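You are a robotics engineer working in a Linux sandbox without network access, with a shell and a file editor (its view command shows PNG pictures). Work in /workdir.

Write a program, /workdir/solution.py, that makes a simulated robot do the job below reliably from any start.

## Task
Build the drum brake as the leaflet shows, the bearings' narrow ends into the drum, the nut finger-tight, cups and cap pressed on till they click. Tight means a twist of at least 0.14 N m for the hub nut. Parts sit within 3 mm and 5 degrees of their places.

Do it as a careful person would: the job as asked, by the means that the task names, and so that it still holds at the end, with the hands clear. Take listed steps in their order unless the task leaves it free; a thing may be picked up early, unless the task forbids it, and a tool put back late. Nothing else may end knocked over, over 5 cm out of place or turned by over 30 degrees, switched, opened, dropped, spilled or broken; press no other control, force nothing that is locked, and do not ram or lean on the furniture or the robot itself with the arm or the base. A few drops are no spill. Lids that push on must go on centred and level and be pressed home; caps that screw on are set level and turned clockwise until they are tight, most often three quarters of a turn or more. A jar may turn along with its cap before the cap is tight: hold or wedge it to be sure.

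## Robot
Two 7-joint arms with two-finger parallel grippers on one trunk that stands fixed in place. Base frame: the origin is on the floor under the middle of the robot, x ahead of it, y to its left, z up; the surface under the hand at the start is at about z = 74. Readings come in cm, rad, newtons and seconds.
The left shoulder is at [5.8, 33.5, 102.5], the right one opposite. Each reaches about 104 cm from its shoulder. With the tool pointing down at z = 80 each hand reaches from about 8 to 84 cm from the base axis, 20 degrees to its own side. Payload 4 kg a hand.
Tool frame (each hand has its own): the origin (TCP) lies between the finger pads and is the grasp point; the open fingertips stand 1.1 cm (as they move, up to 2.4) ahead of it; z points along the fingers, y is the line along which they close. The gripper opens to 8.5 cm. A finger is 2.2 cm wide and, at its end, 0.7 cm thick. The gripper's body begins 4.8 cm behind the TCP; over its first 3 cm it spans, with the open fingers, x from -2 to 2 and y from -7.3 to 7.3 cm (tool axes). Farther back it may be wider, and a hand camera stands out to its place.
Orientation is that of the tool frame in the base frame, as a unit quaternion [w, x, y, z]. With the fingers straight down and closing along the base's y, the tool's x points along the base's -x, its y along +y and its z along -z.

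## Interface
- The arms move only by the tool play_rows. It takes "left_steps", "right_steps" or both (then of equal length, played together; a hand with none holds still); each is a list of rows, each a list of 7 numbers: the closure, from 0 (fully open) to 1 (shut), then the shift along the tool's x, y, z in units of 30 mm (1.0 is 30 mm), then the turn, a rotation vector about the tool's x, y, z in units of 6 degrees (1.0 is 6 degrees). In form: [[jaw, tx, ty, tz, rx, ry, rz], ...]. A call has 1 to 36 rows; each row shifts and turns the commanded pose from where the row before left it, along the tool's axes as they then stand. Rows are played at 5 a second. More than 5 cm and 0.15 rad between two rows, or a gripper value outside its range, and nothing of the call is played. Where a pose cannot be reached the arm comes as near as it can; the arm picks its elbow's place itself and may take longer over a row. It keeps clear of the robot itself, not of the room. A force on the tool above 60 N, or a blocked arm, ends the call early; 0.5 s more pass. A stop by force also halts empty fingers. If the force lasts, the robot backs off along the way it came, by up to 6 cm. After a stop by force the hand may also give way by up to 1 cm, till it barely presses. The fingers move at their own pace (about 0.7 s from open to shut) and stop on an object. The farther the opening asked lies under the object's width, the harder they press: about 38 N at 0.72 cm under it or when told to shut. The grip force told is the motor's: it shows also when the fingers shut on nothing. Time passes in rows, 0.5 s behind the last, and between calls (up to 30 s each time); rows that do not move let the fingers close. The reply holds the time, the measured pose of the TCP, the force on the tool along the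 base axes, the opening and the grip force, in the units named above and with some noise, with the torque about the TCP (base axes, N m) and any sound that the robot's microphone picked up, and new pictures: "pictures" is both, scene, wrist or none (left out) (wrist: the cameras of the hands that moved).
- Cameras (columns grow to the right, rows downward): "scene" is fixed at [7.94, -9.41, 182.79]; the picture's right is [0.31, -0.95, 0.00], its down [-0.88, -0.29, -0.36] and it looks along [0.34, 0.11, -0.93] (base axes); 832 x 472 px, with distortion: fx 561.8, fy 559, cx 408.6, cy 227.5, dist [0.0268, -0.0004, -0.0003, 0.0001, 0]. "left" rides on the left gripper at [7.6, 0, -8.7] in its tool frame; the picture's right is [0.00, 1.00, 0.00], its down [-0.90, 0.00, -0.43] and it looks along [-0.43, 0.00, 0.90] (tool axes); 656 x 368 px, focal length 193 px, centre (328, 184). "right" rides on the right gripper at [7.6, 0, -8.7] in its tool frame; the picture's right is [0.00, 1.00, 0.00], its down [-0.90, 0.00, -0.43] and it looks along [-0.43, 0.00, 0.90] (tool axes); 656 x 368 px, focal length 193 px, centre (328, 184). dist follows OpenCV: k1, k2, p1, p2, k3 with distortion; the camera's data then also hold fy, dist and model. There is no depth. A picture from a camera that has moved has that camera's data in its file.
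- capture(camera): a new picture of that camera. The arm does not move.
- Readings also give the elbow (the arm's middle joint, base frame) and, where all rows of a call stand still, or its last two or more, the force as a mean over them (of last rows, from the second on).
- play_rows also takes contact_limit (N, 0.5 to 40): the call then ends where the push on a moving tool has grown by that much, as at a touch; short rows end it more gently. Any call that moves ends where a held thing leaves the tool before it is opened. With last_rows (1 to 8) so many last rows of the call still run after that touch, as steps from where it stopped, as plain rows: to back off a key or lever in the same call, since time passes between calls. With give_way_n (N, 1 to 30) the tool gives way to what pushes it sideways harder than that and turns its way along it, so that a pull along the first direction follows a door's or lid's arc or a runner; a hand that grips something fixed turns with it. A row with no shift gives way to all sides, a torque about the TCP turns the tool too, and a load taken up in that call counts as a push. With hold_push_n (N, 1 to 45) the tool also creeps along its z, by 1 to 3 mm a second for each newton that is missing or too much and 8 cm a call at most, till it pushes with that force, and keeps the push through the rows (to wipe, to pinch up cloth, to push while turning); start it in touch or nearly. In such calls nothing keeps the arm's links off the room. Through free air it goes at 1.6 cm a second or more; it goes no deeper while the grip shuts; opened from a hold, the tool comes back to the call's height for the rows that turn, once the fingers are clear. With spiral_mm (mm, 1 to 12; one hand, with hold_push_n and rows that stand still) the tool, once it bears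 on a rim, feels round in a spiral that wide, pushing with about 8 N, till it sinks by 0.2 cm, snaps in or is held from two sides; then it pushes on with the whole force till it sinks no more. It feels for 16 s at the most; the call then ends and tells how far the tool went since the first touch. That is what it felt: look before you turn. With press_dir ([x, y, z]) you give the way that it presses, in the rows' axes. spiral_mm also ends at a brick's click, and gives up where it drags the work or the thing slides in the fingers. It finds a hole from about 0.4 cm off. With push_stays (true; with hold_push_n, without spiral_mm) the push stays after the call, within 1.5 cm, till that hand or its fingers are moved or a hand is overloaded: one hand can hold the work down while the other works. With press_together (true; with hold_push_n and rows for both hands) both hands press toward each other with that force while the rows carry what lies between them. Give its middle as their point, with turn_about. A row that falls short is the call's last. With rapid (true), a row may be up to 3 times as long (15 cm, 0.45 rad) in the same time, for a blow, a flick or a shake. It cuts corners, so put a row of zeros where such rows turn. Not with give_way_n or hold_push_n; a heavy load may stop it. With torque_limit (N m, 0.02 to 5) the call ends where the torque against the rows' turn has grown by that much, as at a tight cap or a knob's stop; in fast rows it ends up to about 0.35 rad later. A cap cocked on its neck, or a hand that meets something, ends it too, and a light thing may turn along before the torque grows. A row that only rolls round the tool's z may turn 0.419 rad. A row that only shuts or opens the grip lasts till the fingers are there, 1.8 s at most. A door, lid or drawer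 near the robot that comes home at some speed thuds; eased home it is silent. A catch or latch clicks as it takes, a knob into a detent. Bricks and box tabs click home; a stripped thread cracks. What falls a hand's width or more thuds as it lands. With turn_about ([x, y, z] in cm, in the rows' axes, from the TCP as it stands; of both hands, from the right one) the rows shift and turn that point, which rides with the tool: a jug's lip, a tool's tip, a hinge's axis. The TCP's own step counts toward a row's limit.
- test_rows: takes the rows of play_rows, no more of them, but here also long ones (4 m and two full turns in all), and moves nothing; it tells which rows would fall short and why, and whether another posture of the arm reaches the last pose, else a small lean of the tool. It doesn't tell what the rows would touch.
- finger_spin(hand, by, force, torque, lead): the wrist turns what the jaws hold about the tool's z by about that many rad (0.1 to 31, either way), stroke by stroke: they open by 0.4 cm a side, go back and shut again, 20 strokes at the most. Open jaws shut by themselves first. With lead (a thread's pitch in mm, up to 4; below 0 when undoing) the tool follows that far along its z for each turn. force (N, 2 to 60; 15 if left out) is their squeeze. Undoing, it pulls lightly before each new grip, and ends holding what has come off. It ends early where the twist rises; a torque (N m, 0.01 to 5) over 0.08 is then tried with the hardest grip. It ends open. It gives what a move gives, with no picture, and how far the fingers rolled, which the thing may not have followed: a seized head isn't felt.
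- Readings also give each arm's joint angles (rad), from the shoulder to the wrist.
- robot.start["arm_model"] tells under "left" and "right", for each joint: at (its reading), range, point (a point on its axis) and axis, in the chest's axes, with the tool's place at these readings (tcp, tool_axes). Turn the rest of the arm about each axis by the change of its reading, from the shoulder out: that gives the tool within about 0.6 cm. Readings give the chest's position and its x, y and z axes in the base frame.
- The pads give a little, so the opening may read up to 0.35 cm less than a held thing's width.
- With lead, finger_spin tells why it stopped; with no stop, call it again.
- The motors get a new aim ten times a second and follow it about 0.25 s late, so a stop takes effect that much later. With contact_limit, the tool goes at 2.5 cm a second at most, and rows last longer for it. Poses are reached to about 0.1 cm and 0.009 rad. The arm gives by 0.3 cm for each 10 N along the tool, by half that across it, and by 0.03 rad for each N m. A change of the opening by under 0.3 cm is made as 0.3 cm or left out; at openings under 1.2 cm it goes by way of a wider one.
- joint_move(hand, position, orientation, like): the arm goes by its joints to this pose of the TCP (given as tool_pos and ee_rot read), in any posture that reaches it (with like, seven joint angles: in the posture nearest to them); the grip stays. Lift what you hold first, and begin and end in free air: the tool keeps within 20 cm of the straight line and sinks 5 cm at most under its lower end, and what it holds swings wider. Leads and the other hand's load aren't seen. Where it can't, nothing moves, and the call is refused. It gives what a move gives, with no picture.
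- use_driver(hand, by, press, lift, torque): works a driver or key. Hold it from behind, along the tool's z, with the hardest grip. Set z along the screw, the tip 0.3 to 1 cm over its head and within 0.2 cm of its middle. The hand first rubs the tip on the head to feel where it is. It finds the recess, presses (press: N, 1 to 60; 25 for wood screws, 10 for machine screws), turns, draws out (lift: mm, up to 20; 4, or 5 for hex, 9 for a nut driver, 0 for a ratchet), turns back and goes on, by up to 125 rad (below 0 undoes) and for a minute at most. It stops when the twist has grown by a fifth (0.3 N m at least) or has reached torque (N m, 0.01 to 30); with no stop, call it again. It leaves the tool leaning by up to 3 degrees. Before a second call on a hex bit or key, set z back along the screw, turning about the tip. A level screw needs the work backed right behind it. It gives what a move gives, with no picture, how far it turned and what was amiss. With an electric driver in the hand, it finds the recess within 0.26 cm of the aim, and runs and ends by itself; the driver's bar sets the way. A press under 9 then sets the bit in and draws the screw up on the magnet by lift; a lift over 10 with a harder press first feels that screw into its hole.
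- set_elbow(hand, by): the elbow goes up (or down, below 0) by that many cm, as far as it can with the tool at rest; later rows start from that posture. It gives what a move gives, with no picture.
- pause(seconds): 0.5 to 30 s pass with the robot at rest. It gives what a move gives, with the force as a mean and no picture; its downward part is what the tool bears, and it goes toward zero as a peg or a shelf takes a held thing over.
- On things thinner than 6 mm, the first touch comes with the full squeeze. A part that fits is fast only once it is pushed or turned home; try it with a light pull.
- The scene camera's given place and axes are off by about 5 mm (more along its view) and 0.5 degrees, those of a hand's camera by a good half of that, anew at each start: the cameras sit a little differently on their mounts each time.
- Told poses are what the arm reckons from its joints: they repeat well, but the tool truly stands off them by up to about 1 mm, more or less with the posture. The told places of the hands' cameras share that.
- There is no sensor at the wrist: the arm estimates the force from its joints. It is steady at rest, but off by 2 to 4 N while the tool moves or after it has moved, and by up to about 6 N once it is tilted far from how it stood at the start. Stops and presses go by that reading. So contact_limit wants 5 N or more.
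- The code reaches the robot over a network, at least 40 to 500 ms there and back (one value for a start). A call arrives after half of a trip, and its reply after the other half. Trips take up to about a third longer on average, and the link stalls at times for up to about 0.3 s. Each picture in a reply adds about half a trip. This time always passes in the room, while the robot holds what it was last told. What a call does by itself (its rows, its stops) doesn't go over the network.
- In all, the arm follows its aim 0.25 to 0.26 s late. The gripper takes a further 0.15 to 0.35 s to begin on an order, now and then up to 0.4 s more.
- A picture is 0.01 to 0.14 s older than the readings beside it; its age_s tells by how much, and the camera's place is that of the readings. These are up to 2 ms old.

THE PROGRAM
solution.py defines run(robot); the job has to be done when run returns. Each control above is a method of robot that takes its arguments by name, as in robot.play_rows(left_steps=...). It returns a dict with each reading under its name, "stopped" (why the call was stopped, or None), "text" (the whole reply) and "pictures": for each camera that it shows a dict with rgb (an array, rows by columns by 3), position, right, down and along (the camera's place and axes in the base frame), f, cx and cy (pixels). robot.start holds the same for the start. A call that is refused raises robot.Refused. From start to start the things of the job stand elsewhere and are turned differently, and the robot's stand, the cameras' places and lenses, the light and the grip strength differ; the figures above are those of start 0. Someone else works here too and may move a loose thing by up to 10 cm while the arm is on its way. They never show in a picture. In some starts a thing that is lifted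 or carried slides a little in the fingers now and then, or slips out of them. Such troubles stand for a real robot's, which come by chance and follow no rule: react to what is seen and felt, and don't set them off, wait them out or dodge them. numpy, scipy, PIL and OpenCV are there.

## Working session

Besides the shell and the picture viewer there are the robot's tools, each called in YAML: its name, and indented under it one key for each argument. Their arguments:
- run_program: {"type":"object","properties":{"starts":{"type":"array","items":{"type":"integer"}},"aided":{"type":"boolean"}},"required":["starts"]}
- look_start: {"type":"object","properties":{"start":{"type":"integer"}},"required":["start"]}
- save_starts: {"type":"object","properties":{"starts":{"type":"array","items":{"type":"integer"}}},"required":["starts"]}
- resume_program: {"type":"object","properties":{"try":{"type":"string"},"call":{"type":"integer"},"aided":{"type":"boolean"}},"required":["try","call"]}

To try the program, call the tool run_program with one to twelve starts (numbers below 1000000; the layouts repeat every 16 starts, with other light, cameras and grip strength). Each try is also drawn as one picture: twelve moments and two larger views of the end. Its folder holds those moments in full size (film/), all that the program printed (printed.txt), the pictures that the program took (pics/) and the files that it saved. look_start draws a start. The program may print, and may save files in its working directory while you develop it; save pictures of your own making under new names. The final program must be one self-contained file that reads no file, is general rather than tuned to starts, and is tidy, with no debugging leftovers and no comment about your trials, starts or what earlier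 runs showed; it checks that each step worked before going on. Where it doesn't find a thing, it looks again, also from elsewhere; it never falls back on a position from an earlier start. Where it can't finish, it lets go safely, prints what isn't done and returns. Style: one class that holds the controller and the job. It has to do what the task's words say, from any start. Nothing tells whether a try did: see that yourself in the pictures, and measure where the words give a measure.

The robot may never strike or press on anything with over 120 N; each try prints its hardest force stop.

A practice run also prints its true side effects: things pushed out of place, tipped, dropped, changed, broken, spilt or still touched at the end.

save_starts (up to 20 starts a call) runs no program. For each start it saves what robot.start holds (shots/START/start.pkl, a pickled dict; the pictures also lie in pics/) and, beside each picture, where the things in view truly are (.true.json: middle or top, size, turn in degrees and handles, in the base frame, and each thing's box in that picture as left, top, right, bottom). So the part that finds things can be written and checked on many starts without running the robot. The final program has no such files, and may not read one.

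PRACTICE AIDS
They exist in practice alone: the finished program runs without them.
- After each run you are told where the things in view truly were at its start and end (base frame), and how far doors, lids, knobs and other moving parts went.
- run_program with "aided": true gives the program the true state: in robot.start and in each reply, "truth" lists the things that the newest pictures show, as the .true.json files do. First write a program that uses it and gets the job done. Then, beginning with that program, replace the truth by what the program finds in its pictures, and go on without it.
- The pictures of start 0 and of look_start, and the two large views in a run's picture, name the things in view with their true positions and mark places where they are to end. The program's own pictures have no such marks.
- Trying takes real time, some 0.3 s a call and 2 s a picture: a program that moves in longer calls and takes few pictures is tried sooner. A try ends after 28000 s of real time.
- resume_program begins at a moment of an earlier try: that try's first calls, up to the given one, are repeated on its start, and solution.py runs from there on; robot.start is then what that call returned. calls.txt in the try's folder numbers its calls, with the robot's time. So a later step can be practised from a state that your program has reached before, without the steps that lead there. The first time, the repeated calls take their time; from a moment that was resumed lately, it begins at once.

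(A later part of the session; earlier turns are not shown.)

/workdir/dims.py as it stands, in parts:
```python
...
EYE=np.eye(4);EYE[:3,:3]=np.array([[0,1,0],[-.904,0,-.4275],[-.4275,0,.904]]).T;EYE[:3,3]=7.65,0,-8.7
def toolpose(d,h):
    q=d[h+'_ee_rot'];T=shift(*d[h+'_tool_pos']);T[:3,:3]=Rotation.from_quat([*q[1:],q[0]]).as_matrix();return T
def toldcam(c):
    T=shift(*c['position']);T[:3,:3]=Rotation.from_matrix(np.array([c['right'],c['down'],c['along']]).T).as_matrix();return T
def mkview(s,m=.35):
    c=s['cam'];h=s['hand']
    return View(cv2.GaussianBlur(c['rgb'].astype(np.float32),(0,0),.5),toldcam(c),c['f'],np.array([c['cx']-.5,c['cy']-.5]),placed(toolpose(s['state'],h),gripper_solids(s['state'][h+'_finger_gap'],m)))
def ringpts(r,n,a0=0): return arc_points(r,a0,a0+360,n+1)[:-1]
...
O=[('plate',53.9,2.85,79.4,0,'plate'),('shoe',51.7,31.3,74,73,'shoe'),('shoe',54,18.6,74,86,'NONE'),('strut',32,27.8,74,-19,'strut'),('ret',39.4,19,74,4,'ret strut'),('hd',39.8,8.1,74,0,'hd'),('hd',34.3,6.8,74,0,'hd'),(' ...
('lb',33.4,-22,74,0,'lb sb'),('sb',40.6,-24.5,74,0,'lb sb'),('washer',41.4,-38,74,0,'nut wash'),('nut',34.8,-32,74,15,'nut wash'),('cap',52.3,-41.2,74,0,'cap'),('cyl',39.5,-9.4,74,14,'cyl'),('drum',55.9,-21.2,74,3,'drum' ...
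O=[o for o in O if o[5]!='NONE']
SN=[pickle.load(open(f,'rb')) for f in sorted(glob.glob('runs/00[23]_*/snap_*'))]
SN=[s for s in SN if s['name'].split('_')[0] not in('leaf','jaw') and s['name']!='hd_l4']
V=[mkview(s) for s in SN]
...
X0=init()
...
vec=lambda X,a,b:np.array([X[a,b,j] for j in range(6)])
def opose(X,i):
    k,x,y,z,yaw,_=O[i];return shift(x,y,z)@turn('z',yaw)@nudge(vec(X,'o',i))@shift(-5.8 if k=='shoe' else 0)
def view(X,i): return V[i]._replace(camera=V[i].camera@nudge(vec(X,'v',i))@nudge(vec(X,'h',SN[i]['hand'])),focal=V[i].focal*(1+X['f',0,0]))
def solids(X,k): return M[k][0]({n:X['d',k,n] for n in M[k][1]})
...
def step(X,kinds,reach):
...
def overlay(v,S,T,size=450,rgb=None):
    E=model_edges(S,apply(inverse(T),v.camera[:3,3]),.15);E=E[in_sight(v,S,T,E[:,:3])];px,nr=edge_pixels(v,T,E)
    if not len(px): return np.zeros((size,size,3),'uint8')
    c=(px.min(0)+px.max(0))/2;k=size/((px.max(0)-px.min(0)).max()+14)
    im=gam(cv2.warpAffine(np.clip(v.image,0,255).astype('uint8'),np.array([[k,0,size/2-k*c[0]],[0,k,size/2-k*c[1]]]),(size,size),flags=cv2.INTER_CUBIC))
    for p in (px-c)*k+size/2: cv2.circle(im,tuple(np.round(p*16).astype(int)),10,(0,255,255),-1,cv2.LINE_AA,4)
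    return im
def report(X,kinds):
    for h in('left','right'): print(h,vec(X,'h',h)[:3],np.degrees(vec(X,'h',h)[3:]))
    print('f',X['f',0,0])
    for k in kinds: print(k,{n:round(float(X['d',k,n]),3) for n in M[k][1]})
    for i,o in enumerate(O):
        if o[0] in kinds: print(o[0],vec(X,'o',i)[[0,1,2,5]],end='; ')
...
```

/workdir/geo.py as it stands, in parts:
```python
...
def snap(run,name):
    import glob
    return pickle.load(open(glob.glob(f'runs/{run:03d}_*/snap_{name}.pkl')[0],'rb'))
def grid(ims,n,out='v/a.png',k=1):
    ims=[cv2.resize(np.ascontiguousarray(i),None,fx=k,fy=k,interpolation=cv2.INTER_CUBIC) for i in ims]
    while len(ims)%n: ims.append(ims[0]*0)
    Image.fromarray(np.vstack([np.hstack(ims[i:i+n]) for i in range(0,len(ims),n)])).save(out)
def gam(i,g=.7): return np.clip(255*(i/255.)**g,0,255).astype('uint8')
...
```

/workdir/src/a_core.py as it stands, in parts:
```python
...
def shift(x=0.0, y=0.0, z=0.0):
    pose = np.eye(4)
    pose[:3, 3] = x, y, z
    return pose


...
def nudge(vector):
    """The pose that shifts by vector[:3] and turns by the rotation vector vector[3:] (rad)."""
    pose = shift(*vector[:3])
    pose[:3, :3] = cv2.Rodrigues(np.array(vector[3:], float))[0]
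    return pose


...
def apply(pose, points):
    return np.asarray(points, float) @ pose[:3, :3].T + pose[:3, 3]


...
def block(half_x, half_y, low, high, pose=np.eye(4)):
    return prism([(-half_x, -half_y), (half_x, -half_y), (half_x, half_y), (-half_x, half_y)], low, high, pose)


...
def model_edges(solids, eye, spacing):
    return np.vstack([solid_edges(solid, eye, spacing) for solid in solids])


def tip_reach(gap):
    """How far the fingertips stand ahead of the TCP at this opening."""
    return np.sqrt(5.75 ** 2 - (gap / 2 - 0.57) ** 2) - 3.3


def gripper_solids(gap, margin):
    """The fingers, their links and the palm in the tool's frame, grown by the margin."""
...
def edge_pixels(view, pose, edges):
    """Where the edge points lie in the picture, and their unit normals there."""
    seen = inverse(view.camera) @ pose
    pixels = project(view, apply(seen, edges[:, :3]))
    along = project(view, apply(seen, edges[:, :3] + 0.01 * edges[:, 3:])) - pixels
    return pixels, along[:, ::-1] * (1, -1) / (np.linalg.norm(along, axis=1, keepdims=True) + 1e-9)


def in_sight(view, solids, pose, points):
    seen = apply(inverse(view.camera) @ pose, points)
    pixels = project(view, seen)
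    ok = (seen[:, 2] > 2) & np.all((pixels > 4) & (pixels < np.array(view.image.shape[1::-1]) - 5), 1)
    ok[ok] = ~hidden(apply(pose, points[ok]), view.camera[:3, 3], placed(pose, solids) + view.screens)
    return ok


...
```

View /workdir/v/a.png

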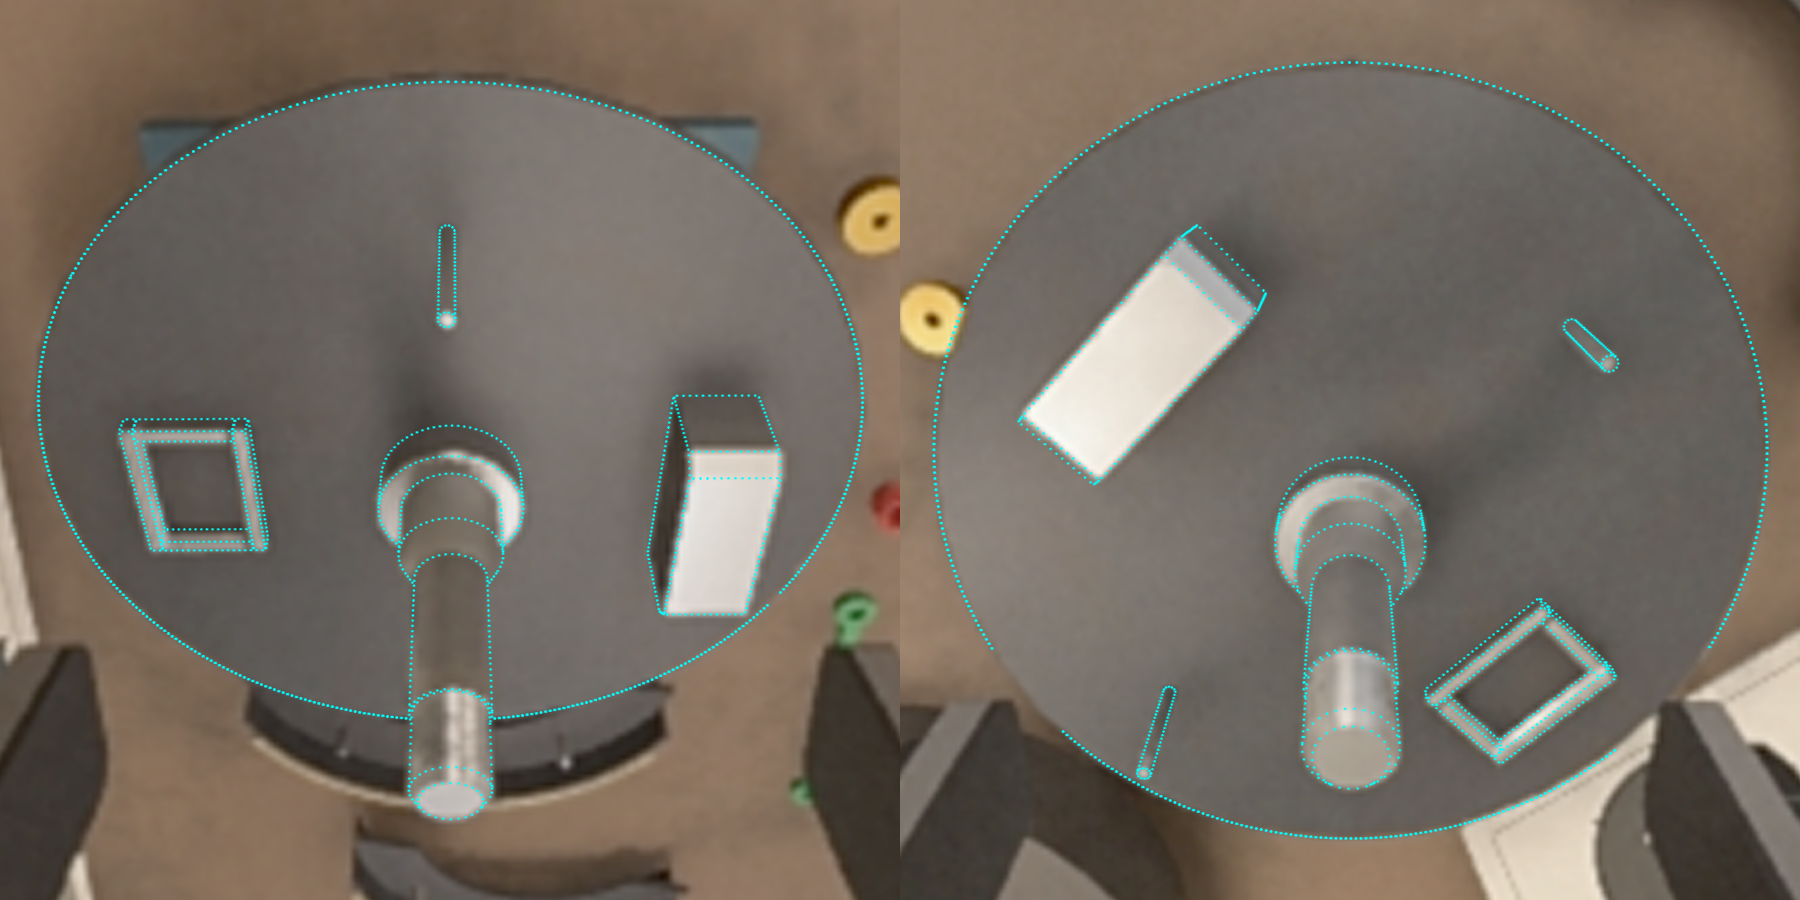

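```bash
cd /workdir; cat > t1.py <<'E'
import dims
from dims import *
FIX={('plate','t'):.3,('shoe','r0'):8.2,('shoe','r1'):8.45,('shoe','pr'):.2,('shoe','w0'):1.35,('shoe','h'):3,('strut','e0'):.25,('ret','e0'):.22,('shoe','w1'):1.65,('strut','e1'):.55,('ret','e1'):.52,('drum','z3'):5.29,('drum','z4'):5.28,('plate','px'):0}
s0=dims.sigma
dims.sigma=lambda k: 1e-5 if (k[0]=='d' and k[1:] in FIX) or k[0]=='f' else s0(k)
for basis in('tool','cam'):
    for j,s in enumerate(SN): V[j]=V[j]._replace(camera=toldcam(s['cam']) if basis=='cam' else toolpose(s['state'],s['hand'])@EYE)
    X=pickle.load(open('dimsX2.pkl','rb'));X['f',0,0]=0.
    for k,v in FIX.items(): X[('d',*k)]=X0[('d',*k)]=v
    for r in (3,2,1.5,1.5,1.5): q=step(X,list(M),r)
    print(basis,q)
    for h in('left','right'):
        e=np.array([np.r_[V[j].camera[:3,:3]@(apply(nudge(vec(X,'v',j)),[0,0,18])-[0,0,18]),np.degrees(vec(X,'v',j)[3:])] for j,s in enumerate(SN) if s['hand']==h and s['name'][:4] in('plat','drum','shoe')])
        print(h,'rms view residual',np.sqrt((e**2).mean(0)))
    report(X,list(M) if basis=='cam' else []);pickle.dump(X,open(f'dimsX_{basis}.pkl','wb'))
    print('mean obj',np.mean([vec(X,'o',i)[:2] for i in range(2,len(O))],0))
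W={1:'shoe_l3',2:'strut_l0',3:'ret_0',4:'hd_l2',6:'hd_l1',8:'lb_r3',9:'lb_r3',10:'wash_0',11:'nut_r3',12:'cap_r3',13:'cyl_r1',14:'drum_r2'}
nm=[s['name'] for s in SN]
grid([overlay(view(X,nm.index(n)),solids(X,O[i][0]),opose(X,i),440) for i,n in W.items()],4)
E
time python3 t1.py
```

```text
tool {'plate': 0.18, 'shoe': 0.19, 'strut': 0.18, 'ret': 0.17, 'hd': 0.24, 'cup': 0.09, 'lb': 0.19, 'sb': 0.18, 'washer': 0.09, 'nut': 0.08, 'cap': 0.08, 'cyl': 0.22, 'drum': 0.11}
left rms view residual [0.048 0.043 0.039 0.027 0.037 0.017]
right rms view residual [0.047 0.029 0.032 0.043 0.036 0.016]
left [ 0.032 -0.302 -0.348] [-0.21  -0.153  0.059]
right [ 0.164 -0.071 -0.397] [ 0.096 -0.007 -0.075]
f -1.1044819953534288e-07
mean obj [-0.013  0.024]
cam {'plate': 0.19, 'shoe': 0.19, 'strut': 0.18, 'ret': 0.17, 'hd': 0.24, 'cup': 0.1, 'lb': 0.2, 'sb': 0.18, 'washer': 0.08, 'nut': 0.08, 'cap': 0.09, 'cyl': 0.21, 'drum': 0.12}
left rms view residual [0.033 0.037 0.03  0.032 0.028 0.018]
right rms view residual [0.04  0.027 0.032 0.056 0.041 0.024]
left [ 0.04  -0.33  -0.317] [-0.074 -0.178 -0.054]
right [ 0.143 -0.088 -0.435] [ 0.209  0.053 -0.118]
f -1.1309108695743473e-07
plate {'R': 10.232, 't': 0.3, 'rc': 1.784, 'zc': 1.204, 'r1': 1.231, 'z1': 2.751, 'r2': 0.84, 'z2': 3.501, 'z3': 7.243, 'r3': 0.791, 'z4': 9.216, 'ch': 0.226, 'r4': 0.619, 'pr': 0.151, 'pz': 3.479, 'px': 0.0, 'py': 7.02, 'ay': 2.668, 'ay2': 2.276, 'az': 2.579, 'az0': 2.15, 'ax0': -7.382, 'ax1': -5.35, 'sw': 0.31, 'sy': 1.706, 'sx': 6.432, 'sh': 1.204, 'sz': 0.515}
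shoe {'cut': 2.717, 'ri': 5.57, 'r0': 8.2, 'r1': 8.45, 'r2': 8.836, 'h': 3.0, 'hl': 2.907, 'a1': 6.386, 'a2': 5.599, 'w0': 1.35, 'w1': 1.65, 'hr': 0.238, 'hx': 6.984, 'pr': 0.2, 'pz': 2.769, 'px': 5.639, 'py': 4.054}
strut {'er': 0.69, 'e0': 0.25, 'e1': 0.55, 'eb': 0.296, 'ey': 5.673, 'nw': 0.274, 'bl': 3.727, 'bw': 0.39, 'b0': 0.086, 'b1': 1.068, 'wr': 0.717, 'wt': 0.24, 'wz': 0.814}
ret {'er': 0.681, 'e0': 0.22, 'e1': 0.52, 'eb': 0.313, 'ey': 5.679, 'nw': 0.263, 'bl': 3.754, 'wr': 0.558, 'wz': 0.602}
hd {'b': 0.435, 'r0': 0.626, 'r1': 0.628, 'h': 1.013}
cup {'b': 0.214, 'r0': 0.904, 'r1': 0.906, 'h': 0.757}
lb {'b': 1.284, 'r0': 2.201, 'r1': 1.888, 'h': 1.339}
sb {'b': 0.876, 'r0': 1.521, 'r1': 1.889, 'h': 1.131}
washer {'r': 1.809, 'b': 0.856, 'h': 1.472}
nut {'r': 1.397, 'h': 1.292, 'b': 0.81}
cap {'r0': 2.753, 'z0': 3.388, 'r1': 2.598, 'z1': 3.645}
cyl {'fx': 0.767, 'fy': 1.493, 'fz': 0.553, 'l2': 2.661, 'r2': 0.636, 'r1': 1.061, 'l1': 2.159, 'l0': 1.771, 'r0': 1.135, 'z': 1.709, 'nr': 0.373, 'nz': 3.112}
drum {'R': 9.63, 'h': 4.286, 'r0': 2.791, 'z0': 5.837, 'r1': 2.343, 'z1': 6.669, 'r2': 2.114, 'r3': 2.048, 'z3': 5.29, 'r4': 1.5, 'z4': 5.28, 'r5': 1.323, 'sr': 0.571, 'sr2': 0.511, 'sz': 6.46, 'sx': 5.205}
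plate [-0.019  0.127 -0.451 -0.   ]; shoe [ 0.003  0.139  0.    -0.001]; strut [-0.075 -0.06  -0.    -0.002]; ret [-0.124 -0.029 -0.    -0.003]; hd [-0.071 -0.009  0.     0.   ]; hd [-0.122 -0.042  0.     0.   ]; cup [-0.103 -0.048 -0.    -0.   ]; cup [-0.092  0.03  -0.    -0.   ]; lb [-0.066  0.005  0.     0.   ]; sb [-0.093 -0.032  0.     0.   ]; washer [-0.106  0.014 -0.     0.   ]; nut [-0.034 -0.016  0.    -0.002]; cap [-0.093  0.04  -0.     0.   ]; cyl [-0.12   0.017  0.     0.   ]; drum [-0.091 -0.016  0.     0.007]; mean obj [-0.092 -0.011]
real	0m47.099s
user	0m49.473s
sys	0m0.496s
```

View /workdir/v/a.png

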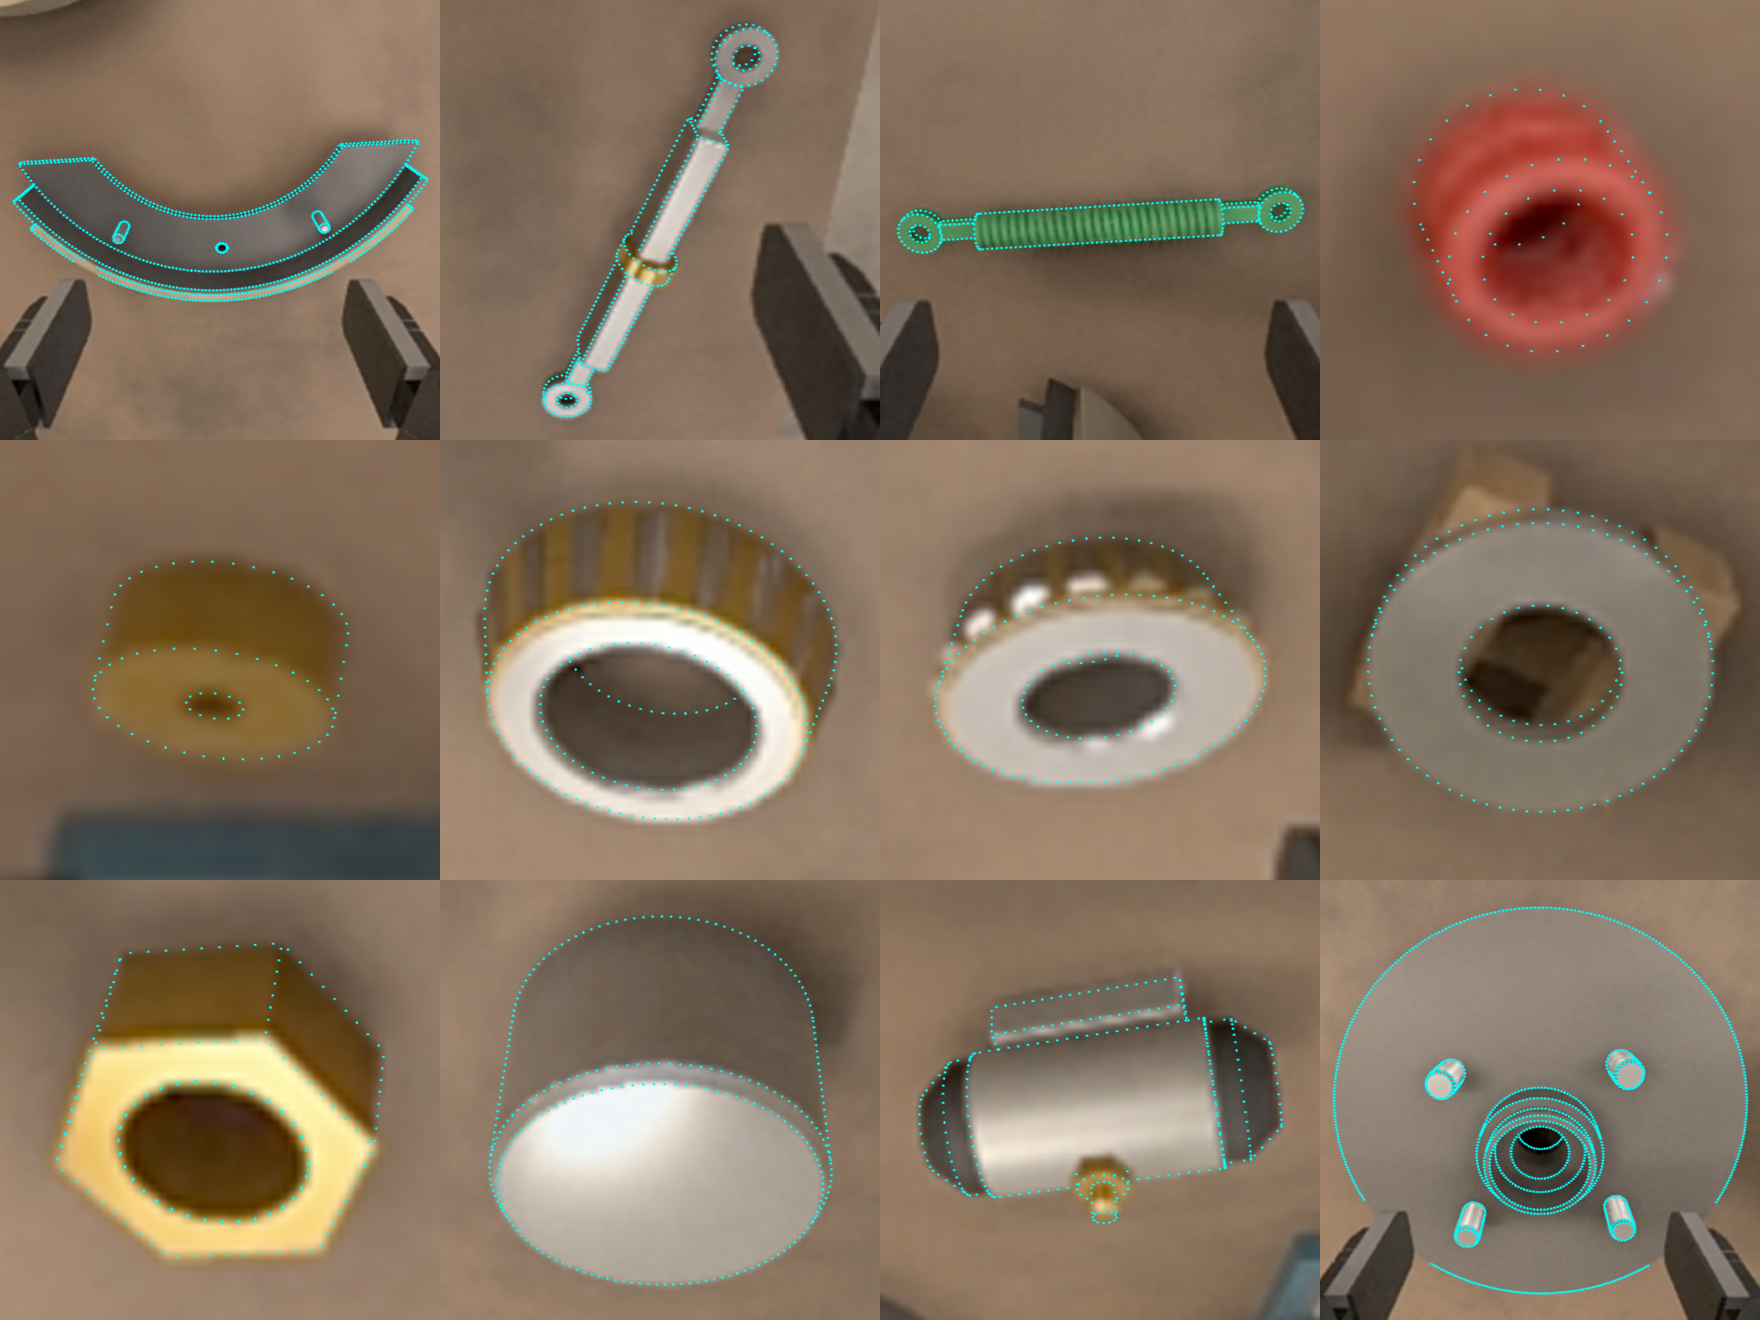

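```bash
cd /workdir
cat > t1.py <<'E'
from dims import *
for j,s in enumerate(SN): V[j]=V[j]._replace(camera=toolpose(s['state'],s['hand'])@EYE)
X=pickle.load(open('dimsX_tool.pkl','rb'));nm=[s['name'] for s in SN]
ims=[]
for s in (snap(3,'cap_r0'),snap(3,'jaw_0.6')):
    h=s['hand'];g=s['state'][h+'_finger_gap'];v=mkview(s)._replace(camera=EYE@nudge(vec(X,'h',h)),screens=[])
    k=3.5;c=np.array([328,285]);W,H=1800,600
    im=gam(cv2.warpAffine(s['cam']['rgb'],np.array([[k,0,W/2-k*c[0]],[0,k,H/2-k*c[1]]]),(W,H),flags=cv2.INTER_CUBIC),.55)
    z=tip_reach(g)
    for S,col in (([block(1.1,.33,z-3.75,z,shift(0,q*(g/2+.33))) for q in(-1,1)],(0,255,255)),(gripper_solids(g,.15),(255,0,0))):
        E=model_edges(S,v.camera[:3,3],.12);E=E[in_sight(v,S,np.eye(4),E[:,:3])];px,_=edge_pixels(v,np.eye(4),E)
        for p in (px-c)*k+[W/2,H/2]: cv2.circle(im,tuple(np.round(p*16).astype(int)),10,col,-1,cv2.LINE_AA,4)
    ims.append(im)
grid(ims,1)
E
time python3 t1.py
```

```text
real	0m2.227s
user	0m1.564s
sys	0m0.613s
```

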